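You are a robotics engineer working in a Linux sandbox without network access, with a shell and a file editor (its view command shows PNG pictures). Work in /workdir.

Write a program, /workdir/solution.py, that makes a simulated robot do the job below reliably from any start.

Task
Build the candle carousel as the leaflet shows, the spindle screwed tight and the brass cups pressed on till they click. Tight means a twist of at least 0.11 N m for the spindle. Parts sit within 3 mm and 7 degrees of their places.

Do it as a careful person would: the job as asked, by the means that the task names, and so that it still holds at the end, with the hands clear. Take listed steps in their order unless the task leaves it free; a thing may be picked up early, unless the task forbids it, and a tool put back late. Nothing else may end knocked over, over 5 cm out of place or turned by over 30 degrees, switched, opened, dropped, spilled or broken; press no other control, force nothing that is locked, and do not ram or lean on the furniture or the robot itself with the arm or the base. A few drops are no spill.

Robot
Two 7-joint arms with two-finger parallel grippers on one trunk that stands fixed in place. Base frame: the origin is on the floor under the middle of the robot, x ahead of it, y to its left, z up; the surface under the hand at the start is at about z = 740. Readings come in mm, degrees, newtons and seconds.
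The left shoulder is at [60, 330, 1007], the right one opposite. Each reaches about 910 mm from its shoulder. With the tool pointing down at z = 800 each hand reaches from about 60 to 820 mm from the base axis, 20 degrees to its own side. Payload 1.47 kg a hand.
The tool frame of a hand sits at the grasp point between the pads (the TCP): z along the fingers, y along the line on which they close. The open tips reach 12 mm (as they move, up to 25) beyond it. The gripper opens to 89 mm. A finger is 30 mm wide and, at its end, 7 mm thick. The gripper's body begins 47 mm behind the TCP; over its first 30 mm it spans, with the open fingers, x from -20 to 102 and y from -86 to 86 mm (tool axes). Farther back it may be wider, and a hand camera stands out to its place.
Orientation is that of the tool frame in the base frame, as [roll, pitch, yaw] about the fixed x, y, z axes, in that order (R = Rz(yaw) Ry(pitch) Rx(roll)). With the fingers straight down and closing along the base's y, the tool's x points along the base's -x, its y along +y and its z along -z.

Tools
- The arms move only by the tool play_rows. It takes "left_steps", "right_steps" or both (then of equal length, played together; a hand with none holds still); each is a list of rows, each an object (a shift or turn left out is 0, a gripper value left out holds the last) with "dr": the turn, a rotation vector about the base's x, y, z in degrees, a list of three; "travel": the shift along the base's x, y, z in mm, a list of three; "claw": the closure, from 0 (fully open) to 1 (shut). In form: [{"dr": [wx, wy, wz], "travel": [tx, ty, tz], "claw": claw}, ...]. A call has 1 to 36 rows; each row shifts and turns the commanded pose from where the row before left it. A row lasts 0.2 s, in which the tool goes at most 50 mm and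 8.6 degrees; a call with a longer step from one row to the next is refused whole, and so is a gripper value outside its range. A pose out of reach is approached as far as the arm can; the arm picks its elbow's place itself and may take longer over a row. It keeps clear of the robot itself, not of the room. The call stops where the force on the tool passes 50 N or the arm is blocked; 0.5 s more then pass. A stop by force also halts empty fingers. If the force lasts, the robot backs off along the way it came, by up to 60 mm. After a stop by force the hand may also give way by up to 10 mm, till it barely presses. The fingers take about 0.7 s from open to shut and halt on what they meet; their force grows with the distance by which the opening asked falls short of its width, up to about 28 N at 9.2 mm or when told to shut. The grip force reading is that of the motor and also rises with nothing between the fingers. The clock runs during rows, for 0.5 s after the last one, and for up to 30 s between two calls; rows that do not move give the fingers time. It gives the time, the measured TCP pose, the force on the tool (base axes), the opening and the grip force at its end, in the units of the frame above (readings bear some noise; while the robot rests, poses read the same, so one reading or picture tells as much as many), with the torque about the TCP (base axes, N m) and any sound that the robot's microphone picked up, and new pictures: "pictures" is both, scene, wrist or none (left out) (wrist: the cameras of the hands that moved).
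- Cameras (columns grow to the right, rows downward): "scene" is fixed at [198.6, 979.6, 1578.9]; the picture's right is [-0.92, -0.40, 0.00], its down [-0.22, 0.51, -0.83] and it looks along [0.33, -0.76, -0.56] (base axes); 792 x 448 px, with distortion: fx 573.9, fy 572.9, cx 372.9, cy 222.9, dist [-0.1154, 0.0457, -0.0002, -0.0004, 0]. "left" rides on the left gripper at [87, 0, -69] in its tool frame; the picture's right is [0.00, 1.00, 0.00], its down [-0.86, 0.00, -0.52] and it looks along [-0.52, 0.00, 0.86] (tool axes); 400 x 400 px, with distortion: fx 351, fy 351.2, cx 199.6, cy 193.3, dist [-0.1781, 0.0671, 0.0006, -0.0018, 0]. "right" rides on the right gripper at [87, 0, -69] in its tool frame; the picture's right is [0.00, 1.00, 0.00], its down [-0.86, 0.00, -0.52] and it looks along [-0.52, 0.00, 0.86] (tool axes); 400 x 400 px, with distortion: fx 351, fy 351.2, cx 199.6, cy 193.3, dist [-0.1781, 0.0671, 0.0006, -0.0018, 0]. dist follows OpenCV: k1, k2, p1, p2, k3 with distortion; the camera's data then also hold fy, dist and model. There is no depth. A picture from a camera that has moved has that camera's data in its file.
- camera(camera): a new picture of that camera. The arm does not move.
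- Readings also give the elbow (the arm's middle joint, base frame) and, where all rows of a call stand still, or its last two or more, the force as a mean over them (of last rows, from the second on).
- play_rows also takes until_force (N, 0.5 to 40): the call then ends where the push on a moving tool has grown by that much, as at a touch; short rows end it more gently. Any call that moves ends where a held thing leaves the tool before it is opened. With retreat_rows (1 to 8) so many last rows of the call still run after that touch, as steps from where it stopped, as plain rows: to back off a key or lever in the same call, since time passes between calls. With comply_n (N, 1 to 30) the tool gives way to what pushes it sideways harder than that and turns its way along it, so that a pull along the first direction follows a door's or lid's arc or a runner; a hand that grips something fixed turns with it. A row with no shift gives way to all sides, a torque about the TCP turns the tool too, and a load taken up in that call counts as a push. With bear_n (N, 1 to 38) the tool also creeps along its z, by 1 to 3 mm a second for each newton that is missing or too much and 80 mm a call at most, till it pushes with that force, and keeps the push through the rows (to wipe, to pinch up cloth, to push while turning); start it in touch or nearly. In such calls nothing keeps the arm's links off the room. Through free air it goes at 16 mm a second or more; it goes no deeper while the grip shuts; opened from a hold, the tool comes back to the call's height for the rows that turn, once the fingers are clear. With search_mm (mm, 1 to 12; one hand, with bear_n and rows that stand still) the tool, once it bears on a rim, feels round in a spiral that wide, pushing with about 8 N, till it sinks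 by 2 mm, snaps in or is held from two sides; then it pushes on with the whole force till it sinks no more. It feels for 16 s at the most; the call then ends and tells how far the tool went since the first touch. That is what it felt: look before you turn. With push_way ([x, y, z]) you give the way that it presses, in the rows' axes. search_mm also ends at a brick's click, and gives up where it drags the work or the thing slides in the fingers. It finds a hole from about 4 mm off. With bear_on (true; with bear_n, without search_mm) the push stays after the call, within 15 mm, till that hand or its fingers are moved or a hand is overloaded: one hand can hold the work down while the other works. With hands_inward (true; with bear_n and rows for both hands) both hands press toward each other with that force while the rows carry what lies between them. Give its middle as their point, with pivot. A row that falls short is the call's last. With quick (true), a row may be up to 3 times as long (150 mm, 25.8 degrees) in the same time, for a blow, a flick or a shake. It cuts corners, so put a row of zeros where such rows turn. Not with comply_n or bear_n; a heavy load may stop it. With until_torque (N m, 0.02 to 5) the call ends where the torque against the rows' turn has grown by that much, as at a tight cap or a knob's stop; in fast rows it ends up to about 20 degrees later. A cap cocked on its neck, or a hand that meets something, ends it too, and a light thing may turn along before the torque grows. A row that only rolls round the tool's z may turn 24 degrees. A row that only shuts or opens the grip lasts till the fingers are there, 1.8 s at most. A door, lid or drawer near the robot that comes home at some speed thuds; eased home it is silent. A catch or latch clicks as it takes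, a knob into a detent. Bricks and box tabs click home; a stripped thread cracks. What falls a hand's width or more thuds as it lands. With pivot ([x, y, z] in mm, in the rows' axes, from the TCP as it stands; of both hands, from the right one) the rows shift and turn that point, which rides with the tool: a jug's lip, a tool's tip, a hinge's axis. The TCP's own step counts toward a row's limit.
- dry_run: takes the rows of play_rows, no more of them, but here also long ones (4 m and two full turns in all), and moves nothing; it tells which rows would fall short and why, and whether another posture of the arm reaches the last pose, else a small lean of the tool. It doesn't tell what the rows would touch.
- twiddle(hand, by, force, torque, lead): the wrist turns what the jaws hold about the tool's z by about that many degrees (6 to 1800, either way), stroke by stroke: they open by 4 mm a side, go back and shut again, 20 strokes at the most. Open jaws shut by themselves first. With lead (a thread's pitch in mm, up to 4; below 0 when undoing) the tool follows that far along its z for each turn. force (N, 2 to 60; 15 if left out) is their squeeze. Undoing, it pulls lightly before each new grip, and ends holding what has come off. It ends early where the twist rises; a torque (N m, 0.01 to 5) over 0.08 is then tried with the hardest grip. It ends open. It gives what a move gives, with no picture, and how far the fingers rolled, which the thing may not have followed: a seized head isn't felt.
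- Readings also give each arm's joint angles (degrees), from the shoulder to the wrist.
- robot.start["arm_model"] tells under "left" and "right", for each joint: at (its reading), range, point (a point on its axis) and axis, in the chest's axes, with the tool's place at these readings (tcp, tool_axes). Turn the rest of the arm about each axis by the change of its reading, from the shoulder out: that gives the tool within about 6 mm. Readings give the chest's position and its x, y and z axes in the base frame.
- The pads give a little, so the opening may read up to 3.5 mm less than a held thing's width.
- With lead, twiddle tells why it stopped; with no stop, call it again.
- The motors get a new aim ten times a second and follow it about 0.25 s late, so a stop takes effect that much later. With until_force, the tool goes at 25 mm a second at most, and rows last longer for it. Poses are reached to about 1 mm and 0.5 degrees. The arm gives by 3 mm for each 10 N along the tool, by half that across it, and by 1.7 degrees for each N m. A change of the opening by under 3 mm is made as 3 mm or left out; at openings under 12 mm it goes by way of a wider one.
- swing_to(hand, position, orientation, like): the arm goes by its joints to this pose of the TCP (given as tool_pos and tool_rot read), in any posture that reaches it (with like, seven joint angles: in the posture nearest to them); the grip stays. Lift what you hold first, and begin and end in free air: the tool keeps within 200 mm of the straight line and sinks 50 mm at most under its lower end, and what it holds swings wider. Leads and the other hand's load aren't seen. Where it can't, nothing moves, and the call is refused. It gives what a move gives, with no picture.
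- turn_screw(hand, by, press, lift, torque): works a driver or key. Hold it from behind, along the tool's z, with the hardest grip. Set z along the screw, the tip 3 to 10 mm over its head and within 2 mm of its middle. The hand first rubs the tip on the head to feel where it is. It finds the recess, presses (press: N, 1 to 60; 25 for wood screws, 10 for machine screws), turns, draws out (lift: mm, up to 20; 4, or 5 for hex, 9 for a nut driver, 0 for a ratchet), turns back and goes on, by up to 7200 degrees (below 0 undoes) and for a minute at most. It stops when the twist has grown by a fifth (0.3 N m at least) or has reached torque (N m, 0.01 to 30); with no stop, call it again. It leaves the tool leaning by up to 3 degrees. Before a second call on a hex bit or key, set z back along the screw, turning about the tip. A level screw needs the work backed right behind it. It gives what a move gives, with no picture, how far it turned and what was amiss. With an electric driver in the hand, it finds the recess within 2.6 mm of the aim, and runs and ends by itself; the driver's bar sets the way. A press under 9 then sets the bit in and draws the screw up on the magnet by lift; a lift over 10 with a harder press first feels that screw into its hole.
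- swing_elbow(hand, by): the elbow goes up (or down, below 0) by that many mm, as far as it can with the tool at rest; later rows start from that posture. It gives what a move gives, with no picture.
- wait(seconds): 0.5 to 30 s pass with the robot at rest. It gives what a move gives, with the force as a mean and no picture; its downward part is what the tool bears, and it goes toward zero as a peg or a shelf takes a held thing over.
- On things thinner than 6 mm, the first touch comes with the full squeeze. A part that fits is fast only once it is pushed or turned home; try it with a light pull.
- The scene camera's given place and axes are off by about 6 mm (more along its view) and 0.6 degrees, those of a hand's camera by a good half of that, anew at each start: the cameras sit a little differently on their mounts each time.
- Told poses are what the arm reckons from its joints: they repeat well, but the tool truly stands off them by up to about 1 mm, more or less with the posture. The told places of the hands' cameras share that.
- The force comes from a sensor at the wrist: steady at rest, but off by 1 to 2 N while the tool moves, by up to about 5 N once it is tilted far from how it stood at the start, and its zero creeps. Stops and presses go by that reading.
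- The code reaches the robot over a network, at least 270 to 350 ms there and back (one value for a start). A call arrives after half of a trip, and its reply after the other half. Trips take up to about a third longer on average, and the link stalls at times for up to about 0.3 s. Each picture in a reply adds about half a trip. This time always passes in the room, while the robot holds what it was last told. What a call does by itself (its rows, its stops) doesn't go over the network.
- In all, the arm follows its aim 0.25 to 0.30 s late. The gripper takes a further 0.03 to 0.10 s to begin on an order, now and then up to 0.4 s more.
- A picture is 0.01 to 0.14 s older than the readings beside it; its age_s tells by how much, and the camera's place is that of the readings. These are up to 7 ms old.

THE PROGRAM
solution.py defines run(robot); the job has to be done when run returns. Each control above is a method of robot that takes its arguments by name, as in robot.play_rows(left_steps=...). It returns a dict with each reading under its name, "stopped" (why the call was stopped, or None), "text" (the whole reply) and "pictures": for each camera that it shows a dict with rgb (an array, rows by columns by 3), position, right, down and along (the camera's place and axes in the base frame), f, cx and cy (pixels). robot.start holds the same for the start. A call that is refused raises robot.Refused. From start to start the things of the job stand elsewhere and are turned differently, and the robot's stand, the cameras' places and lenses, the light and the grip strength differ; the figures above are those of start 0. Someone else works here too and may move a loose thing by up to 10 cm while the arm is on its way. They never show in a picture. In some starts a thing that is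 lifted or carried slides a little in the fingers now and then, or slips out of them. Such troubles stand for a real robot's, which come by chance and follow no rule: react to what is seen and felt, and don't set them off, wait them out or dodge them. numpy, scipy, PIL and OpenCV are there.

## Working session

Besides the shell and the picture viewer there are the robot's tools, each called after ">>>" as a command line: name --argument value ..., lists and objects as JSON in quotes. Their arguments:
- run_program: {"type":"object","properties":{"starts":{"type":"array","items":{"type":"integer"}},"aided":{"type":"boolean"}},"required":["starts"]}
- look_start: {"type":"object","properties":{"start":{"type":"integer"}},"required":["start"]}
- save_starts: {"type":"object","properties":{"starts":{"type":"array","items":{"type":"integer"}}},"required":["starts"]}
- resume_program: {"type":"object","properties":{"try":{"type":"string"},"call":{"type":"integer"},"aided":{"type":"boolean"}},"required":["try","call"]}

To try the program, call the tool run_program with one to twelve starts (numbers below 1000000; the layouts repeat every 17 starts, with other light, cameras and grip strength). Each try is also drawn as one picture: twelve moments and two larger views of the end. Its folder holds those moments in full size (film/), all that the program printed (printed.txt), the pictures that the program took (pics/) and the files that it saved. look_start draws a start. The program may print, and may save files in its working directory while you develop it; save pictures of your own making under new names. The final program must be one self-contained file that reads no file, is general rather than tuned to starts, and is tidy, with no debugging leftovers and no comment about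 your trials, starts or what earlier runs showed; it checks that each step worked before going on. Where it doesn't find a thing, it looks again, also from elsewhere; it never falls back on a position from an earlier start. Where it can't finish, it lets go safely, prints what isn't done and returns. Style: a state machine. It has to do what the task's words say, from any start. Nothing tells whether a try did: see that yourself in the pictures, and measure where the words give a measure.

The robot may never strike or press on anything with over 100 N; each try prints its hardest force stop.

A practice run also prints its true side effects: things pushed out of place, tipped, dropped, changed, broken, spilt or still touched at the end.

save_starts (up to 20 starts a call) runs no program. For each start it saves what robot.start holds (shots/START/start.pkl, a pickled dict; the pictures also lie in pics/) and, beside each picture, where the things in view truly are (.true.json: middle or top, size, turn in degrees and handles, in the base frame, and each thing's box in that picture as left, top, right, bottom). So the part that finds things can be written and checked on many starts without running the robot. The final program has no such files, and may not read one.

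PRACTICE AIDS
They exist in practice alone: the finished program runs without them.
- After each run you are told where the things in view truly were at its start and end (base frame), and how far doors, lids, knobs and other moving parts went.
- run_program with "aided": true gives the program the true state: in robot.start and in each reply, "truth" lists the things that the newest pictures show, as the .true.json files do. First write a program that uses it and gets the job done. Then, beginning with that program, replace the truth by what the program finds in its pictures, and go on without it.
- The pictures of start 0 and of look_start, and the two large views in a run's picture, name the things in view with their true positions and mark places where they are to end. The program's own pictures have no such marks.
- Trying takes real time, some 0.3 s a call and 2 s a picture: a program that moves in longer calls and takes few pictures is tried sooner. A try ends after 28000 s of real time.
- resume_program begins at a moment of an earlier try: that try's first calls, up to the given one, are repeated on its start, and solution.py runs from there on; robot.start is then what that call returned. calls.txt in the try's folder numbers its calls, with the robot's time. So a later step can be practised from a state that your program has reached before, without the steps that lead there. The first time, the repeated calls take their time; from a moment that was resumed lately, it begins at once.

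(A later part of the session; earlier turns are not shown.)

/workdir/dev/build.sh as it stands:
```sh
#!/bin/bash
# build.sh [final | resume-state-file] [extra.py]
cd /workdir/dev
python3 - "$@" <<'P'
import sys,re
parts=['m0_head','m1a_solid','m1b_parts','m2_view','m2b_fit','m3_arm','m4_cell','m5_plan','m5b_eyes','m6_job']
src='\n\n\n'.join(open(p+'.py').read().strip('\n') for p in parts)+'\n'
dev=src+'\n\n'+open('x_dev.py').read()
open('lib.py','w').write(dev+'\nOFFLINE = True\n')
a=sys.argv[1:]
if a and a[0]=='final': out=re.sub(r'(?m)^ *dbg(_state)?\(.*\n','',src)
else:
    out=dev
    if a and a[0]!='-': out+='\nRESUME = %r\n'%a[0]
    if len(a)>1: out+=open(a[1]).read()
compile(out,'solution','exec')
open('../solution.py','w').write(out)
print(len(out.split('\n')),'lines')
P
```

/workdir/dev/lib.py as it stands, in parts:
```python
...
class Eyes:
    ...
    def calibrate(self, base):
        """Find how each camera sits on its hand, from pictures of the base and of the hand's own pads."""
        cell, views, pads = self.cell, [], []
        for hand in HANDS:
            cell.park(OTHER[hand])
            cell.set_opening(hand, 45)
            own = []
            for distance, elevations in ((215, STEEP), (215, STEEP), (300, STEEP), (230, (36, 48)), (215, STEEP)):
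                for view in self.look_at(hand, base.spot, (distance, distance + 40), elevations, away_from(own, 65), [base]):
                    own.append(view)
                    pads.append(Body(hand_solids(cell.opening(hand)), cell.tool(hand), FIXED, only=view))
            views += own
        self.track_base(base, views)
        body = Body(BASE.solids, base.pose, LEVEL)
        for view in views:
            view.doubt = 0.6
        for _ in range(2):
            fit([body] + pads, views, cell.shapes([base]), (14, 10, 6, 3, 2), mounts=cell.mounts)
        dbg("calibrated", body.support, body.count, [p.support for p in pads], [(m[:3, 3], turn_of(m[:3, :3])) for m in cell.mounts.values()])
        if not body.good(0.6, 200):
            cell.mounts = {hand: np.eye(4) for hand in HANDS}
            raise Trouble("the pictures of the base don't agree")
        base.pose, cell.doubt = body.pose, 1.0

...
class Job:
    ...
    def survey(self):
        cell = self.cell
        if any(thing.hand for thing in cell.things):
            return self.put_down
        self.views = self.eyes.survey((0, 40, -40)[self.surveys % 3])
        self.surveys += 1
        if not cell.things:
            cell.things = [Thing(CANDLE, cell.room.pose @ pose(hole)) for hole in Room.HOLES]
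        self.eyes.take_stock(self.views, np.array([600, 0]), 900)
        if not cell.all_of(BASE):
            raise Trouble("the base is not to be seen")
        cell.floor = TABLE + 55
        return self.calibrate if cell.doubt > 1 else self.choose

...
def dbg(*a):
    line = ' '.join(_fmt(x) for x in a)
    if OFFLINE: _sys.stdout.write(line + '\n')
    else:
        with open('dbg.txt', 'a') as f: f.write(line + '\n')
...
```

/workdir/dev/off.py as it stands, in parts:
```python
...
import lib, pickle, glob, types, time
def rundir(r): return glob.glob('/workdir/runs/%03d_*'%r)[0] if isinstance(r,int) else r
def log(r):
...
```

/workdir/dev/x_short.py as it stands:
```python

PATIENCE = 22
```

```bash
cd /workdir/dev; grep -v '^  File\|^    \|^$' ../runs/017_start0/dbg.txt | grep -v '^  truth' | cut -c1-200 | head -230
```

```text
== aim call 498 t 1027 real 82 cpu 3 hub
  held hub 0.90 168 0.81 [-0.38 0.72 -0.56] (0.99 0.32)
  host spindle 0.95 107 [-0.35 0.02 -0.94] (1.00 4.48) ([-0.00 0.00 -0.00] [1.18 -0.38 0.08])
  aim [-1.35 0.29 -11.9] 0.14
  moved [0.02 -0.03 -0.74]
  held hub 0.93 180 0.79 [0.24 0.14 -0.17] (0.32 0.35)
  host spindle 0.94 101 [-0.37 -0.07 -0.87] (0.95 1.23) ([-0.00 0.00 -0.00] [1.20 -0.91 0.38])
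  aim [0.14 0.87 0.74] 0.39
  moved [-0.70 0.29 0.07]
== mount call 515 t 1048 real 104 cpu 5 hub
   call 516 play_rows stopped in row 11 (right hand): the force on the tool changed by as much as was asked; the commanded pose now lies on the row's line, as far along as the tool got ()
  touch True 11.6 [0.90 -0.30 1.10] [0.90 -0.20 -0.30]
  press 5 11.6 [-0.10 -0.30 3.30] [0.01 0.16 0.00]
  press 8 11.6 [-0.50 -0.90 6.40] [-0.02 0.16 0.00]
TROUBLE Traceback (most recent call last):
<run_path>.Trouble: the hub doesn't go home
== recover call 520 t 1057 real 113 cpu 5 hub
== inspect call 521 t 1058 real 113 cpu 5 hub
  host cup 0.65 44 [-0.43 -0.37 0.40] (0.69 0.35) ([-0.06 0.43 -0.57] [-0.32 0.39 -0.19])
  seated candle 0.79 33 0.47 962.9 [-0.34 0.23 -1.32] [0.04 0.05 -0.00]
  host cup 0.65 34 [-0.42 0.39 -0.02] (0.57 5.41) ([0.66 0.51 -0.84] [0.29 0.06 -0.22])
  seated candle 0.66 19 0.33 580.3 [0.66 0.16 -0.48] [-0.46 0.12 0.00]
  host cup 0.66 29 [-0.40 0.56 -0.10] (0.70 2.53) ([0.54 0.04 -0.64] [0.21 -0.29 -0.52])
  seated candle 0.57 16 0.43 479.3 [0.86 -0.16 -0.34] [-0.15 0.25 0.00]
== choose call 528 t 1070 real 125 cpu 7 hub
== bring call 528 t 1070 real 125 cpu 7 hub
bring 9.03 [56.0 30.6 7.19 69.8 -4.07 80.1 2.00] [0.00 -0.01 -1.00]
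== aim call 532 t 1080 real 133 cpu 7 hub
  held hub 0.92 194 0.64 [-0.07 -1.40 0.02] (1.40 0.33)
  host spindle 0.95 95 [-0.09 -0.03 -0.90] (0.90 3.53) ([0.00 0.00 -0.00] [0.11 -0.66 -0.46])
  aim [-0.74 -1.24 -2.16] 0.54
  moved [-0.03 -0.17 -0.14]
  held hub 0.90 190 0.68 [-0.21 0.06 -0.67] (0.71 0.41)
  host spindle 0.93 96 [-0.15 -0.09 -1.08] (1.09 3.78) ([0.00 0.00 -0.00] [-0.06 -0.32 -0.15])
  aim [0.50 0.48 -0.69] 0.28
  moved [-0.08 -0.24 -0.01]
== mount call 549 t 1105 real 159 cpu 10 hub
   call 550 play_rows stopped in row 17 (right hand): the force on the tool changed by as much as was asked; the commanded pose now lies on the row's line, as far along as the tool got ()
  touch True 1.19 [1.40 0.10 1.00] [1.00 0.10 -0.30]
  press 5 1.19 [0.50 0.00 3.00] [-0.01 0.11 0.00]
  press 8 1.19 [0.20 -0.50 6.00] [-0.04 0.14 0.01]
  host spindle 0.91 58 [-0.02 0.14 -0.13] (0.19 0.46) ([-0.03 -0.56 -0.61] [0.39 -0.16 0.03])
  seated hub 0.98 240 0.74 12871.9 [0.66 -0.06 0.01] [0.49 0.25 0.00]
== choose call 557 t 1116 real 172 cpu 11 hub
== locate call 557 t 1116 real 172 cpu 11 vane
  refit vane [397.3 66.3 753.8] 0.90 181 0.87 3208.0
  refit vane [400.1 -52.3 752.9] 0.97 138 0.85 2102.8
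== pick call 563 t 1130 real 182 cpu 13 vane
pick right 28 26.4 [43.8 47.4 0.73 79.3 11.0 80.5 116.0] [-0.46 -0.17 -0.87]
  before 0.94 334 0.99 (0.56 0.38)
  in [0.68 -0.32 0.24] [1.30 -0.20 1.00]
  shut 2.40 2.20 24.4 [1.30 -0.10 1.40]
== bring call 574 t 1152 real 199 cpu 18 vane
== hand_over call 574 t 1152 real 199 cpu 18 vane
meeting 32.4 [581.5 -4.02 1001.6] [0.19 0.89 -0.42] [0.00 -0.82 -0.57] [2.68 12.9 17.1 114.5 82.5 48.7 132.0] [-11.0 10.5 26.8 117.4 63.4 56.2 126.0]
  held vane 0.79 197 0.43 [1.59 0.74 0.38] (1.79 0.30)
  held vane 0.84 278 0.34 [-0.82 -1.51 -1.46] (2.25 0.17)
  in [0.78 -1.10 -0.62] [0.10 0.40 0.40]
  shut 4.00 4 25.2 [-0.10 1.20 0.50]
== bring call 592 t 1185 real 233 cpu 22 vane
bring 10.7 [24.3 -35.8 1.10 142.3 1.19 73.2 46.0] [0.00 -0.01 -1.00]
   swing dq 6.95 [-8.90 -2.40 17.0 120.4 50.3 64.5 122.3] [-1.95 -2.34 10.3 120.5 50.0 64.3 122.5]
== aim call 594 t 1190 real 237 cpu 22 vane
  held vane 0.88 135 0.63 [-1.58 0.50 1.56] (2.28 0.35)
  host hub 0.92 242 [2.88 -0.85 -0.46] (3.03 1.16) ([0.00 -0.00 -0.00] [-2.58 1.18 0.43])
  aim [1.09 5.48 -21.3] 11.6
  moved [0.56 -0.76 0.68]
  held vane 0.80 102 0.75 [-2.60 -0.68 -0.65] (2.77 0.55)
  host hub 0.92 254 [0.54 -0.23 0.61] (0.85 0.98) ([0.00 -0.00 0.00] [-3.01 1.12 -0.04])
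  aim [-0.35 0.40 -0.28] 0.66
  moved [-0.88 -0.14 0.09]
== mount call 611 t 1209 real 253 cpu 23 vane
   call 612 play_rows stopped in row 15 (left hand): the force on the tool changed by as much as was asked; the commanded pose now lies on the row's line, as far along as the tool got ()
  touch True -1.02 [-0.10 0.50 0.40] [0.20 0.20 0.20]
  host hub 0.95 252 [0.61 0.61 0.93] (1.27 1.60) ([-0.13 -0.53 -1.07] [-3.01 0.77 -1.05])
  seated vane 0.82 113 0.61 2515.8 [0.97 -0.07 0.10] [0.70 1.76 0.35]
== choose call 617 t 1217 real 261 cpu 24 vane
== locate call 617 t 1217 real 261 cpu 24 vane
  refit vane [399.6 -52.7 753.2] 0.94 189 0.93 3227.1
== pick call 622 t 1226 real 268 cpu 25 vane
pick right 28 25.0 [34.5 34.9 3.44 101.1 2.22 73.2 104.0] [-0.43 -0.24 -0.87]
  before 0.96 341 0.98 (0.35 0.39)
  in [-0.50 -0.55 -0.37] [1.30 0.00 1.40]
  shut 2.40 2.20 24.3 [1.10 -0.10 1.70]
== bring call 631 t 1247 real 285 cpu 31 vane
== hand_over call 631 t 1247 real 285 cpu 31 vane
meeting 35.5 [384.2 -129.5 954.5] [-0.61 0.68 -0.40] [0.30 -0.71 -0.64] [19.7 14.2 -18.1 117.7 48.2 102.3 116.0] [-58.3 -5.35 104.8 144.5 -52.7 -24.4 126.0]
  held vane 0.85 216 0.52 [0.76 -0.43 -1.12] (1.42 0.63)
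   swing dq 7.20 [-102.3 13.6 151.1 153.7 -42.8 -13.3 111.0] [-105.8 12.7 153.0 152.6 -50.0 -14.2 117.5]
  held vane 0.89 324 0.60 [-0.56 -0.37 -2.57] (2.65 0.06)
  in [0.24 0.45 -0.32] [0.70 0.50 0.00]
  shut 4.00 4 25.7 [0.60 1.10 0.20]
== bring call 650 t 1281 real 320 cpu 35 vane
bring 15.5 [9.10 -28.9 -2.87 137.4 13.3 73.5 72.0] [-0.05 -0.24 -0.97]
== aim call 653 t 1288 real 325 cpu 36 vane
  held vane 0.93 244 0.43 [-0.51 0.05 -0.71] (0.87 0.24)
  host hub 0.97 143 [-0.51 0.70 -0.51] (1.00 0.74) ([0.00 0.00 0.00] [-1.63 -0.64 -1.12])
  aim [-1.91 0.93 -23.7] 0.85
  moved [-0.30 0.60 0.29]
  held vane 0.97 238 0.48 [-0.24 -0.61 0.31] (0.72 0.03)
  host hub 0.98 148 [-0.29 -0.05 -0.32] (0.43 0.82) ([0.00 0.00 0.00] [-1.56 -0.50 -0.96])
  aim [0.98 -0.57 -0.37] 0.15
  moved [0.08 0.09 0.26]
== mount call 669 t 1310 real 344 cpu 39 vane
   call 670 play_rows stopped in row 15 (left hand): the force on the tool changed by as much as was asked; the commanded pose now lies on the row's line, as far along as the tool got ()
  touch True -1.17 [0.60 0.30 0.70] [0.60 0.50 0.30]
  host hub 0.98 190 [-0.34 -1.92 1.25] (2.32 1.99) ([0.34 1.30 -1.31] [-0.99 0.69 -1.88])
  seated vane 0.97 194 0.56 3617.8 [0.80 0.47 0.05] [-0.63 2.19 0.72]
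== choose call 675 t 1318 real 354 cpu 39 vane
== locate call 675 t 1318 real 354 cpu 39 vane
  refit vane [571.8 -152.1 753.3] 0.96 185 0.87 3502.8
== pick call 680 t 1328 real 361 cpu 40 vane
pick right 28 26.3 [27.8 35.9 3.44 102.1 -37.2 58.0 48.0] [0.12 -0.49 -0.86]
  before 0.98 339 0.97 (0.47 0.69)
  in [0.44 -0.14 -0.15] [1.00 0.10 1.10]
  shut 2.40 2.20 24.3 [1.00 0.10 1.20]
== bring call 690 t 1347 real 376 cpu 45 vane
== hand_over call 690 t 1347 real 376 cpu 45 vane
meeting 30.0 [378.4 -119.3 914.7] [-0.11 0.99 0.05] [0.16 -0.42 -0.89] [9.68 18.3 -17.1 143.0 80.3 102.1 92.0] [116.0 -11.8 -61.0 143.3 -11.3 16.8 50.0]
  held vane 0.92 186 0.41 [1.09 -0.11 0.48] (1.19 0.63)
  held vane 0.93 301 0.47 [-2.47 -0.17 -2.50] (3.52 0.05)
  in [0.22 0.03 -0.08] [0.70 0.50 0.10]
  shut 4.00 4 25.4 [0.70 0.70 0.10]
== bring call 704 t 1374 real 403 cpu 50 vane
bring 12.3 [26.3 -25.9 -1.86 135.4 -0.08 67.8 -28.0] [0.04 -0.03 -1.00]
== aim call 706 t 1379 real 407 cpu 50 vane
  held vane 0.98 201 0.45 [0.61 -0.18 -0.09] (0.64 0.47)
  host hub 0.91 148 [0.57 -1.58 -0.90] (1.91 1.33) ([0.00 -0.00 -0.00] [-2.51 2.47 -0.01])
  aim [0.16 0.90 -23.4] 1.41
  moved [0.45 0.65 0.27]
  held vane 0.92 207 0.57 [0.20 0.16 -0.04] (0.26 0.38)
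  host hub 0.92 155 [0.01 0.26 -0.37] (0.45 1.29) ([0.00 -0.00 -0.00] [-2.13 2.59 0.03])
  aim [-0.57 0.03 -0.64] 0.22
  moved [0.30 0.54 0.84]
== mount call 725 t 1406 real 431 cpu 53 vane
   call 726 play_rows stopped in row 15 (left hand): the force on the tool changed by as much as was asked; the commanded pose now lies on the row's line, as far along as the tool got ()
  touch True -0.99 [1.00 0.20 0.90] [0.60 0.60 0.30]
  host hub 0.95 195 [-1.88 1.71 1.03] (2.74 1.85) ([1.00 -1.04 -1.00] [-0.84 1.22 -0.97])
  seated vane 0.97 149 0.53 2750.1 [0.80 -0.18 0.77] [-0.27 2.53 0.50]
== choose call 731 t 1414 real 440 cpu 53 vane
== locate call 731 t 1414 real 440 cpu 53 vane
  refit vane [558.6 -368.6 753.3] 0.97 188 0.89 2862.3
== pick call 737 t 1428 real 449 cpu 55 vane
pick right 28 26.2 [4.30 42.0 -2.04 89.1 -12.5 75.5 74.0] [-0.42 -0.25 -0.87]
  before 0.97 338 0.99 (1.04 0.28)
  in [0.23 0.10 0.57] [0.90 -0.10 0.90]
  shut 2.40 2.20 24.3 [1.00 -0.10 1.00]
== bring call 747 t 1446 real 463 cpu 58 vane
== hand_over call 747 t 1446 real 463 cpu 58 vane
meeting 30.1 [451.1 -102.4 892.0] [0.35 0.83 -0.44] [-0.63 -0.59 -0.50] [16.0 24.6 -18.3 144.8 -73.4 -66.8 -60.0] [22.7 31.8 0.65 98.4 52.2 86.6 -38.0]
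   swing dq 11.8 [-19.7 -1.80 59.6 112.5 8.00 61.9 136.6] [-31.5 -2.28 71.1 112.2 8.84 62.1 136.0]
   go dq 11.8 gap 77.6 [-19.7 -1.80 59.6 112.5 8.00 61.9 136.6] [-31.5 -2.28 71.1 112.2 8.84 62.1 136.0]
  held vane 0.90 233 0.59 [1.91 -1.68 0.04] (2.55 0.99)
  held vane 0.95 345 0.68 [-2.99 0.73 -1.29] (3.33 0.54)
  in [0.50 0.15 0.79] [0.80 0.10 0.30]
  shut 4.00 4 26.2 [1.10 0.10 0.50]
== bring call 766 t 1486 real 497 cpu 62 vane
bring 11.3 [23.0 -29.8 3.82 138.0 2.55 71.3 -86.0] [0.00 -0.01 -1.00]
== aim call 768 t 1490 real 501 cpu 63 vane
  held vane 0.94 185 0.58 [0.38 -0.61 0.06] (0.73 0.30)
  host hub 0.93 110 [0.37 -0.68 -0.73] (1.06 0.73) ([0.00 -0.00 0.00] [-0.71 1.44 -1.30])
  aim [-0.76 -0.55 -23.3] 0.53
  moved [0.05 -0.10 -0.04]
  held vane 0.88 189 0.57 [-0.01 0.02 0.44] (0.44 0.39)
  host hub 0.93 113 [-0.18 0.04 -0.33] (0.37 0.67) ([0.00 -0.00 0.00] [-0.78 1.54 -1.18])
  aim [0.01 -0.04 -0.08] 0.21
  moved [0.01 0.17 0.08]
== mount call 783 t 1511 real 520 cpu 65 vane
   call 784 play_rows stopped in row 6 (left hand): the force on the tool changed by as much as was asked; the commanded pose now lies on the row's line, as far along as the tool got ()
  touch True 14.8 [0.40 0.00 0.30] [0.20 0.00 0.40]
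  search -1.72 [-0.60 -3.70 7.60] t: 1531.4
left_tool_pos: [349.2, 176.4, 1004.4]
left_tool_rot: [-179.4, -0.4, -110.9]
left_contact_force: [-0.6, -3.7, 7.6]
left_mean force: [0.38, -0.52, 5.84]
left_ft_torque: [-0.04, 0.06, -0.02]
left_opening: 4.0
left_grip_force: 25.6
left_joint angles: [23.3, -30.0, 3.6, 138.7, 2.3, 70.6, -85.2]
left_elbow: [-34.0, 366.8, 1287.0]
right_tool_pos: [449.1, 53.1, 1069.4]
right_tool_rot: [-125.0, 1
  host hub 0.86 138 [3.29 2.30 1.14] (4.18 2.67) ([-1.90 0.15 -1.13] [-1.22 0.08 -1.04])
  seated vane 0.21 27 0.24 2537.4 [1.36 -2.15 -0.42] [0.45 -0.92 -2.20]
== choose call 791 t 1537 real 560 cpu 65 vane
== check_seat call 791 t 1537 real 560 cpu 65 vane
  host hub 0.97 194 [-0.18 1.17 -0.36] (1.24 0.88) ([-1.21 1.00 -0.75] [-1.15 -0.30 -1.94])
  seated vane 0.97 121 0.55 2444.8 [0.63 0.24 0.75] [-0.59 1.93 -1.22]
== choose call 797 t 1553 real 570 cpu 69 vane
== locate call 797 t 1553 real 570 cpu 69 vane
  refit vane [678.3 -319.5 778.0] 0.99 129 0.63 3386.0
  refit vane [769.2 -277.7 771.2] 0.88 113 0.63 2394.7
== pick call 803 t 1567 real 580 cpu 71 vane
pick right 0 21.8 [2.14 48.2 -1.80 75.4 1.60 53.7 0.00] [0.05 0.00 -1.00]
  before 0.98 177 0.74 (0.48 0.24)
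  in [-0.31 -0.11 0.97] [0.90 -0.40 0.60]
  shut 4.00 4 25.8 [1.20 -0.50 0.60]
== bring call 812 t 1583 real 590 cpu 73 vane
bring 14.4 [60.6 30.5 4.79 69.7 -3.53 77.1 118.0] [0.04 0.04 -1.00]
== aim call 817 t 1593 real 599 cpu 73 vane
  held vane 0.86 93 0.71 [0.68 0.83 0.53] (1.19 0.59)
  host hub 0.89 211 [-2.97 0.11 -1.50] (3.33 0.28) ([-0.00 -0.00 -0.00] [1.60 1.11 -0.05])
  aim [-3.84 -0.41 -22.8] 0.94
  moved [0.10 -0.38 0.87]
  held vane 0.85 75 0.57 [0.40 0.30 1.45] (1.53 0.75)
  host hub 0.88 211 [-0.32 -0.17 -0.10] (0.38 0.65) ([-0.00 -0.00 -0.00] [1.86 0.95 -0.04])
  aim [0.17 -0.04 0.08] 0.66
  moved [0.11 0.60 -0.74]
== mount call 834 t 1613 real 615 cpu 75 vane
   call 835 play_rows stopped in row 15 (right hand): the force on the tool changed by as much as was asked; the commanded pose now lies on the row's line, as far along as the tool got ()
  touch True -1.38 [0.60 -0.30 1.30] [0.80 -0.50 0.20]
  host hub 0.83 192 [0.70 -1.41 0.77] (1.75 1.57) ([1.51 1.90 -0.88] [-0.29 1.08 -0.78])
  seated vane 0.97 131 0.62 3298.8 [0.84 -0.69 0.81] [0.36 1.97 -1.53]
== choose call 840 t 1622 real 624 cpu 75 vane
== locate call 840 t 1622 real 624 cpu 75 vane
  refit vane [769.7 -277.8 770.9] 0.96 164 0.75 2853.1
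== pick call 848 t 1640 real 635 cpu 76 vane
pick right 144 36.4 [12.6 51.7 -1.41 72.1 -31.3 51.6 0.00] [0.23 -0.39 -0.89]
  before 0.97 302 0.81 (0.96 0.05)
  in [0.36 0.36 -0.17] [0.80 -0.30 1.30]
  shut 2.40 2.20 25.0 [0.80 -0.40 1.10]
== bring call 857 t 1657 real 647 cpu 79 vane
== hand_over call 857 t 1657 real 647 cpu 79 vane
meeting 31.5 [444.5 -109.7 897.9] [0.35 0.83 -0.44] [-0.71 -0.50 -0.50] [13.7 22.6 -17.5 146.3 -75.3 -66.3 -60.0] [26.3 38.3 -4.43 88.6 49.4 95.7 -50.0]
   swing dq 11.2 [-0.80 -1.70 40.3 113.3 7.70 61.3 136.4] [-12.0 -1.89 51.4 113.1 8.13 61.7 136.0]
   go dq 11.2 gap 78.8 [-0.80 -1.70 40.3 113.3 7.70 61.3 136.4] [-12.0 -1.89 51.4 113.1 8.13 61.7 136.0]
  held vane 0.91 221 0.67 [1.71 0.44 0.28] (1.79 0.36)
  held vane 0.93 340 0.70 [-2.59 -0.73 -1.20] (2.95 0.38)
  in [0.29 0.10 0.34] [1.10 0.10 0.00]
  shut 4.00 4 25.4 [0.90 0.00 0.40]
```

View /workdir/runs/017_start0/film.png

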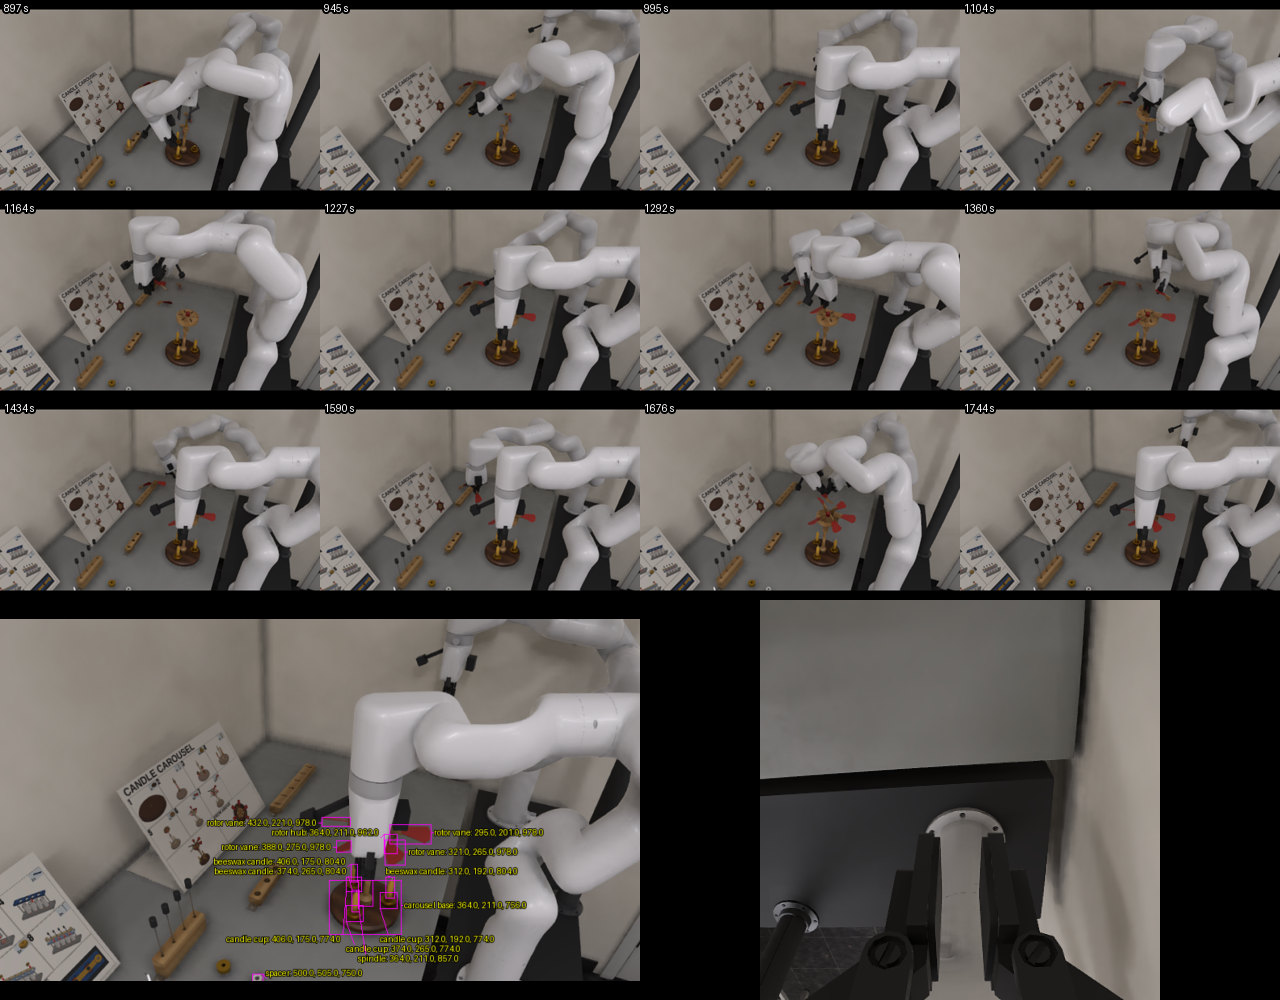

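```bash
cd /workdir/dev; cat > sm.py <<'E'
# sm.py RUN... : compact summary of runs
import sys,glob,re
for r in sys.argv[1:]:
    d=glob.glob('/workdir/runs/%03d_*'%int(r))[0]
    lines=open(d+'/dbg.txt').read().split('\n'); out=[]; last=None
    for l in lines:
        m=re.match(r'== (\w+) call (\d+) t (\d+) real (\d+) cpu (\d+) (\w+)',l)
        if m:
            s,c,t,re_,cpu,k=m.groups(); last=(c,t,re_,cpu)
            if s=='choose': continue
            if s=='locate': out.append('\n %s:L%s'%(k,c))
            else: out.append({'pick':'P','bring':'b','aim':'A','mount':'M','hand_over':'H','recover':'R','inspect':'I','check_seat':'CS','put_down':'PD'}.get(s,s)+(c if s not in('bring','recover') else ''))
        elif l.startswith('pick '): p=l.split(); out.append('(%s g%s c%s)'%(p[1][0],p[2],p[3]))
        elif l.startswith('  aim'): out.append('.')
        elif l.startswith('  touch'): out.append('t'+l.split()[2]+('' if 'True' in l else '!'))
        elif re.match(r'  search -?\d',l): out.append('S'+l.split()[1])
        elif l.startswith('  twists'): out.append('tw'+l[-18:])
        elif 'heard' in l and l.startswith('   call'): out.append('<'+l[l.index('heard')+7:].rstrip(')')+'>')
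        elif re.match(r'(<run_path>\.|[A-Z]\w*Error)',l): out.append('!!'+l.replace('<run_path>.','')[:90]+'!!')
        elif l.startswith('   refused'): out.append('rf')
        elif l.startswith('   call') and 'as was asked' not in l: out.append('{'+l[8:110]+'}')
        elif l.startswith('calibrated'): out.append('cal'+l[11:20])
    print('#####',d[14:],'call,t,real,cpu',last); print(' '.join(out).replace('. .','..').replace('. .','..'))
E
python3 sm.py 17; sed -i 's/PATIENCE = 22/PATIENCE = 36/' x_short.py; ./build.sh - x_short.py; df -h /workdir | tail -1; du -sh ../runs
```

```text
##### 017_start0 call,t,real,cpu ('906', '1738', '718', '90')
A498 .. M515 t11.6 !!Trouble: the hub doesn't go home!! R I521 b A532 .. M549 t1.19 
 vane:L557 P563 (r g28 c26.4) b H574 b A594 .. M611 t-1.02 
 vane:L617 P622 (r g28 c25.0) b H631 b A653 .. M669 t-1.17 
 vane:L675 P680 (r g28 c26.3) b H690 b A706 .. M725 t-0.99 
 vane:L731 P737 (r g28 c26.2) b H747 b A768 .. M783 t14.8 S-1.72 CS791 
 vane:L797 P803 (r g0 c21.8) b A817 .. M834 t-1.38 
 vane:L840 P848 (r g144 c36.4) b H857 b A876 .. M893 t-1.13 I899
2311 lines
/dev/vda        252G  2.0G   80G   3% /
539M	../runs
```

>>> run_program --starts '[1,2,3]' --aided true

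```text
start 1: the program ran to its end; ended at 2072 s after 1007 calls; force stops 0; side effects: none; picture: runs/018_start1/film.png
truly, at the start (base frame, mm): carousel base middle [597.0, 7.0, 756.0], turned -89.0 degrees; beeswax candle middle [610.0, 295.0, 777.0], turned -90.0 degrees; beeswax candle middle [610.0, 245.0, 777.0], turned -90.0 degrees; beeswax candle middle [610.0, 195.0, 777.0], turned -90.0 degrees; rotor hub middle [391.0, 59.0, 772.0], turned 180.0 degrees; rotor vane middle [410.0, -44.0, 750.0], turned 109.0 degrees; rotor vane middle [887.0, -256.0, 750.0], turned -89.0 degrees; rotor vane middle [695.0, -367.0, 750.0], turned 142.0 degrees; rotor vane middle [524.0, -387.0, 750.0], turned -111.0 degrees; rotor vane middle [679.0, -194.0, 749.0], turned -121.0 degrees; rotor vane middle [475.0, -169.0, 750.0], turned -151.0 degrees; candle cup middle [727.0, 33.0, 752.0], turned 139.0 degrees; candle cup middle [488.0, 154.0, 752.0], turned 100.0 degrees; candle cup middle [554.0, 226.0, 752.0], turned -140.0 degrees; spindle middle [722.0, 177.0, 754.0], turned -50.0 degrees; wick pin middle [691.0, 441.0, 823.0], turned -90.0 degrees
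truly, at the end (base frame, mm): carousel base middle [376.0, 205.0, 756.0], turned -48.0 degrees; beeswax candle middle [323.0, 221.0, 804.0], turned -158.0 degrees; beeswax candle middle [417.0, 241.0, 804.0], turned 93.0 degrees; rotor hub middle [374.0, 205.0, 962.0], turned -162.0 degrees; rotor vane middle [359.0, 138.0, 978.0], turned -102.0 degrees; rotor vane middle [308.0, 184.0, 975.0], turned -162.0 degrees; rotor vane middle [387.0, 273.0, 978.0], turned 78.0 degrees; rotor vane middle [322.0, 251.0, 974.0], turned 138.0 degrees; rotor vane middle [686.0, -201.0, 749.0], turned -118.0 degrees; rotor vane middle [439.0, 227.0, 981.0], turned 18.0 degrees; candle cup middle [323.0, 221.0, 774.0], turned 158.0 degrees; candle cup middle [387.0, 151.0, 774.0], turned 94.0 degrees; candle cup middle [416.0, 242.0, 774.0], turned 145.0 degrees; spindle middle [376.0, 205.0, 857.0], turned 104.0 degrees; spacer middle [500.0, 505.0, 750.0], turned -90.0 degrees; spacer middle [500.0, 575.0, 750.0], turned -90.0 degrees
pick: the left hand shut to 0 mm on a width of 6 mm
pick: the right hand shut to 5 mm on a width of 2.2 mm
hand_over: the left arm didn't get into its posture: None
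hand_over: the right hand was stopped: stopped in row 5 (right hand): the arm was blocked; the commanded pose is now the measured one
no grasp for a vane as it lies
hand_over: the right hand was stopped: stopped in row 1 (right hand): the arm was blocked; the commanded pose is now the measured one
no grasp for a vane as it lies
no grasp for a vane as it lies
no grasp for a vane as it lies
no grasp for a vane as it lies
no grasp for a vane as it lies
no grasp for a vane as it lies
no grasp for a vane as it lies
no grasp for a vane as it lies
no grasp for a vane as it lies
no grasp for a vane as it lies
no grasp for a vane as it lies
no grasp for a vane as it lies
no grasp for a vane as it lies
Not done: 1 vane(s) not mounted

start 2: the program ran to its end; ended at 2108 s after 1038 calls; force stops 0; side effects: none; picture: runs/018_start2/film.png
truly, at the start (base frame, mm): carousel base middle [623.0, -38.0, 756.0], turned -91.0 degrees; beeswax candle middle [660.0, 195.0, 777.0], turned -90.0 degrees; beeswax candle middle [660.0, 145.0, 777.0], turned -90.0 degrees; beeswax candle middle [660.0, 95.0, 777.0], turned -90.0 degrees; rotor hub middle [607.0, -302.0, 772.0], turned 164.0 degrees; rotor vane middle [748.0, -170.0, 767.0], turned -180.0 degrees; rotor vane middle [508.0, -138.0, 750.0], turned 61.0 degrees; rotor vane middle [731.0, -293.0, 750.0], turned 84.0 degrees; rotor vane middle [885.0, -340.0, 750.0], turned 3.0 degrees; rotor vane middle [597.0, -443.0, 750.0], turned 178.0 degrees; rotor vane middle [738.0, -426.0, 750.0], turned 59.0 degrees; candle cup middle [727.0, 130.0, 752.0], turned 141.0 degrees; candle cup middle [485.0, 199.0, 752.0], turned 13.0 degrees; candle cup middle [485.0, 81.0, 752.0], turned 34.0 degrees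; spindle middle [769.0, -92.0, 754.0], turned -106.0 degrees; wick pin middle [741.0, 341.0, 823.0], turned -90.0 degrees
truly, at the end (base frame, mm): carousel base middle [369.0, 74.0, 756.0], turned 146.0 degrees; beeswax candle middle [346.0, 123.0, 804.0], turned 166.0 degrees; beeswax candle middle [339.0, 28.0, 804.0], turned -7.0 degrees; beeswax candle middle [425.0, 70.0, 804.0], turned 69.0 degrees; rotor hub middle [369.0, 74.0, 962.0], turned -144.0 degrees; rotor vane middle [313.0, 34.0, 978.0], turned -144.0 degrees; rotor vane middle [432.0, 46.0, 978.0], turned -24.0 degrees; rotor vane middle [362.0, 143.0, 978.0], turned 96.0 degrees; rotor vane middle [306.0, 102.0, 978.0], turned 157.0 degrees; rotor vane middle [376.0, 5.0, 978.0], turned -84.0 degrees; rotor vane middle [425.0, 114.0, 978.0], turned 36.0 degrees; candle cup middle [346.0, 123.0, 774.0], turned 68.0 degrees; candle cup middle [338.0, 29.0, 774.0], turned 149.0 degrees; candle cup middle [424.0, 70.0, 774.0], turned 44.0 degrees; spindle middle [369.0, 74.0, 857.0], turned 87.0 degrees; spacer middle [550.0, 405.0, 750.0], turned -90.0 degrees
hand_over: the spindle has slipped out of the fingers
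bring: the left hand falls short of its aim
bring: the left hand falls short of its aim
aim: the vane doesn't come to rest over its seat
inspect: no camera gets a view of the place
inspect: no camera gets a view of the place
inspect: no camera gets a view of the place
inspect: no camera gets a view of the place
inspect: no camera gets a view of the place
inspect: no camera gets a view of the place
inspect: no camera gets a view of the place
inspect: no camera gets a view of the place
inspect: no camera gets a view of the place
inspect: no camera gets a view of the place
inspect: no camera gets a view of the place
The carousel is built.

start 3: the program ran to its end; ended at 2025 s after 1004 calls; force stops 0; side effects: none; picture: runs/018_start3/film.png
truly, at the start (base frame, mm): carousel base middle [596.0, 54.0, 756.0], turned -84.0 degrees; beeswax candle middle [610.0, 295.0, 777.0], turned -90.0 degrees; beeswax candle middle [610.0, 245.0, 777.0], turned -90.0 degrees; beeswax candle middle [610.0, 195.0, 777.0], turned -90.0 degrees; rotor hub middle [507.0, -150.0, 772.0], turned 42.0 degrees; rotor vane middle [767.0, -52.0, 750.0], turned -92.0 degrees; rotor vane middle [696.0, 247.0, 750.0], turned 63.0 degrees; rotor vane middle [632.0, -139.0, 750.0], turned -147.0 degrees; rotor vane middle [680.0, -271.0, 750.0], turned 52.0 degrees; rotor vane middle [591.0, -302.0, 750.0], turned -45.0 degrees; rotor vane middle [858.0, -365.0, 750.0], turned 16.0 degrees; candle cup middle [731.0, 361.0, 752.0], turned 55.0 degrees; candle cup middle [503.0, 221.0, 752.0], turned -152.0 degrees; candle cup middle [575.0, 409.0, 752.0], turned -101.0 degrees; spindle middle [359.0, 178.0, 754.0], turned 21.0 degrees; spacer middle [500.0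, 575.0, 750.0], turned -90.0 degrees
truly, at the end (base frame, mm): rotor hub middle [413.0, 29.0, 962.0], turned 122.0 degrees; rotor vane middle [767.0, -52.0, 750.0], turned -92.0 degrees; rotor vane middle [482.0, 31.0, 979.0], turned 2.0 degrees; rotor vane middle [377.0, 88.0, 974.0], turned 122.0 degrees; rotor vane middle [380.0, -31.0, 980.0], turned -118.0 degrees; rotor vane middle [344.0, 28.0, 976.0], turned -178.0 degrees; rotor vane middle [446.0, 90.0, 975.0], turned 62.0 degrees; spacer middle [500.0, 505.0, 750.0], turned -90.0 degrees; spacer middle [500.0, 575.0, 750.0], turned -90.0 degrees; wick pin middle [691.0, 441.0, 823.0], turned -90.0 degrees; thumb nut middle [580.0, 505.0, 748.0], turned 90.0 degrees; wick pin middle [691.0, 480.0, 823.0], turned -90.0 degrees; wick pin middle [691.0, 519.0, 823.0], turned -90.0 degrees; wick pin middle [691.0, 558.0, 823.0], turned -90.0 degrees; thumb nut middle [580.0, 575.0, 748.0], turned 90.0 degrees
hand_over: the left arm didn't get into its posture: None
inspect: the vane has slipped out of the fingers
aim: the vane doesn't show in the left hand
hand_over: the right arm didn't get into its posture: None
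no grasp for a vane as it lies
aim: the vane doesn't show in the left hand
no grasp for a vane as it lies
hand_over: no free way for the left arm
no grasp for a vane as it lies
no grasp for a vane as it lies
no grasp for a vane as it lies
no grasp for a vane as it lies
no grasp for a vane as it lies
no grasp for a vane as it lies
no grasp for a vane as it lies
no grasp for a vane as it lies
no grasp for a vane as it lies
no grasp for a vane as it lies
no grasp for a vane as it lies
no grasp for a vane as it lies
Not done: 1 vane(s) not mounted
```

```bash
cd /workdir/dev; sed -i "s#d=glob.glob('/workdir/runs/%03d_\*'%int(r))\[0\]#d=glob.glob('/workdir/runs/%03d_start%s'%(int(r.split(':')[0]),r.split(':')[1] if ':' in r else '*'))[0]#" sm.py; sed -i "s#^def rundir.*#def rundir(r): return glob.glob('/workdir/runs/%03d_start%s'%((r,'*') if isinstance(r,int) else r))[0]#" off.py; python3 sm.py 18:1 18:2 18:3
```

```text
##### 018_start1 call,t,real,cpu ('1000', '2067', '1823', '327')
orient0 survey0 calibrate21 cal0.86 1486 
 base:L49 P53 (l g3 c36.0) !!Trouble: the left hand shut to 0 mm on a width of 6 mm!! R I65 
 base:L70 P75 (r g1 c36.2) b I93 
 spindle:L99 P104 (l g0 c28.4) b H115 b A139 .. M149 t4.98 CS157 screw_in167 tighten188 tw0 (0.09 0.29 0.36) I201 
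 cup:L208 P213 (l g5 c8.60) b A224 .. M241 t0.93 <snap> 
 cup:L251 P256 (l g5 c10.8) b A269 . M277 t1.17 <snap> 
 cup:L287 P293 (r g5 c15.4) b A313 .. M331 t2.32 <snap> 
 candle:L347 P358 (l g5 c6.34) b A370 .. M386 t-1.28 
 candle:L392 P399 (l g5 c6.35) b A410 . M422 t-0.67 
 candle:L428 P435 (l g5 c13.5) b A450 ... M474 t-0.75 
 hub:L480 P489 (l g1 c1.51) b A505 ... M531 t-0.13 
 vane:L537 P546 (r g28 c25.2) b H559 rf rf b A582 . b A588 .. M609 t-0.75 
 vane:L615 P620 (r g28 c25.6) b H630 b rf A650 .. M667 t-1.05 
 vane:L673 P678 (r g68 c44.6) !!Trouble: the right hand shut to 5 mm on a width of 2.2 mm!! R I690 CS696 
 vane:L700 P705 (r g54 c33.7) b H715 rf rf !!Trouble: the left arm didn't get into its posture: None!! R I728 b H738 {758 play_rows stopped in row 5 (right hand): the arm was blocked; the commanded pose is now the measur} !!Trouble: the right hand was stopped: stopped in row 5 (right hand): the arm was blocked; t!! R I759 b A769 .. M788 t14.7 {790 play_rows stopped in row 2 (left hand): it sank and bears again, or is held from two sides; the co} S-1.60 
 vane:L795 P802 
 vane:L802 P807 (r g30 c29.3) b H817 {834 play_rows stopped in row 1 (right hand): the arm was blocked; the commanded pose is now the measur} !!Trouble: the right hand was stopped: stopped in row 1 (right hand): the arm was blocked; t!! R I835 b A846 .. M863 t-0.71 CS869 
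 vane:L876 P881 
 vane:L881 P885 (r g28 c31.7) b H894 b A915 .. M933 t14.6 S-0.79 
 vane:L940 P946 
 vane:L946 P950 
 vane:L950 P955 
 vane:L955 P960 
 vane:L960 P965 
 vane:L965 P970 
 vane:L970 P975 
 vane:L975 P980 
 vane:L980 P985 
 vane:L985 P990 
 vane:L990 P995 
 vane:L995 P1000
##### 018_start2 call,t,real,cpu ('1034', '2103', '1904', '369')
orient0 survey0 calibrate20 cal0.85 1500 
 base:L48 P52 (l g0 c17.7) b I69 
 spindle:L73 P77 (r g11 c28.4) b H90 rf !!Trouble: the spindle has slipped out of the fingers!! R I96 
 spindle:L102 
 spindle:L107 P112 (r g0 c24.0) b H123 b !!Trouble: the left hand falls short of its aim!! R I149 b !!Trouble: the left hand falls short of its aim!! R I161 b A172 . M183 t5.55 CS190 screw_in196 tighten219 tws 0.00 (0.31 0.31) I232 
 cup:L237 P241 (l g5 c10.6) b A253 .. M270 t1.48 <snap> 
 cup:L284 P289 (l g5 c8.84) b A301 .. M316 t1.12 <snap> 
 cup:L328 P335 (l g5 c14.8) b rf rf A352 .. M370 t3.75 S1.05 <snap> 
 candle:L383 P390 (l g5 c8.51) b A405 .. M422 t-0.89 
 candle:L428 P434 (l g5 c8.27) b A447 . M459 t-0.41 
 candle:L465 P472 (l g7 c9.07) b A484 . M495 t0.21 
 hub:L501 P508 (r g1 c4.30) b A522 .. M539 t0.61 
 vane:L547 P553 (r g29 c27.0) b H564 b A584 . b A589 .. M607 t-1.10 
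 vane:L613 P618 (r g2 c26.9) b A631 ..... !!Trouble: the vane doesn't come to rest over its seat!! R I661 b A669 .. M687 t-1.03 
 vane:L693 P701 (r g32 c32.4) b H712 b A730 .. M747 t14.5 S-1.97 
 vane:L754 P761 (r g28 c26.3) b H771 b A790 .. M807 t-0.43 
 vane:L813 P819 (r g58 c67.3) b H829 b A848 .. M866 t-0.32 CS872 
 vane:L877 P883 (r g61 c43.9) b H893 b A915 .. M936 t-0.49 I942 !!Trouble: no camera gets a view of the place!! R I949 !!Trouble: no camera gets a view of the place!! R I955 !!Trouble: no camera gets a view of the place!! R I961 !!Trouble: no camera gets a view of the place!! R I967 !!Trouble: no camera gets a view of the place!! R I973 !!Trouble: no camera gets a view of the place!! R I979 !!Trouble: no camera gets a view of the place!! R I985 !!Trouble: no camera gets a view of the place!! R I991 !!Trouble: no camera gets a view of the place!! R I997 !!Trouble: no camera gets a view of the place!! R I1003 !!Trouble: no camera gets a view of the place!! R I1009 CS1020 CS1026 CS1030
##### 018_start3 call,t,real,cpu ('997', '2012', '1841', '357')
orient0 survey0 calibrate21 cal0.87 1507 
 base:L49 P54 (l g0 c11.5) b I72 
 spindle:L76 P80 (l g2 c22.5) b H88 b A110 .. M127 t5.25 CS134 screw_in142 tighten161 tws 0.02 (0.30 0.23) I176 
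 cup:L183 P187 (l g5 c8.85) b A201 .. M219 t1.85 <snap> 
 cup:L231 P238 (l g5 c8.97) b A252 .. M266 t0.98 <snap> 
 cup:L281 P289 (l g5 c13.1) b A300 .. M317 t1.20 <snap> 
 candle:L330 P337 (l g5 c7.34) b A349 . M360 t0.05 
 candle:L366 P373 (l g5 c6.59) b A387 .. M402 t0.20 CS408 
 candle:L415 P420 (l g5 c6.99) b A432 .. M449 t-0.83 
 hub:L455 P460 (r g1 c3.01) b A473 .. M488 t0.11 
 vane:L494 P501 (r g28 c26.1) b H510 !!Trouble: the left arm didn't get into its posture: None!! R I521 rf !!Trouble: the vane has slipped out of the fingers!! R I523 CS530 
 vane:L534 
 vane:L538 P542 (r g31 c27.2) b H551 b A569 ... !!Trouble: the vane doesn't show in the left hand!! R I589 b A600 . b A605 .. M622 t-0.67 
 vane:L628 P635 (l g13 c36.7) b H643 !!Trouble: the right arm didn't get into its posture: None!! R I656 b H663 b A677 .. M695 t-1.13 
 vane:L701 P708 
 vane:L708 P713 (r g17 c51.7) b H724 b A743 .. b A754 !!Trouble: the vane doesn't show in the left hand!! R I757 b A770 . b A774 .. M791 t-0.63 
 vane:L797 P804 
 vane:L804 P809 (r g64 c28.1) b H820 !!NoWay: no free way for the left arm!! R I829 b H837 b A856 .. M873 t0.36 
 vane:L879 P886 
 vane:L886 P891 (r g60 c49.2) b H902 b A923 .. M940 t-0.21 CS946 
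 vane:L952 P957 
 vane:L957 P961 
 vane:L961 P965 
 vane:L965 P969 
 vane:L969 P973 
 vane:L973 P977 
 vane:L977 P981 
 vane:L981 P985 
 vane:L985 P989 
 vane:L989 P993 
 vane:L993 P997 
 vane:L997
```

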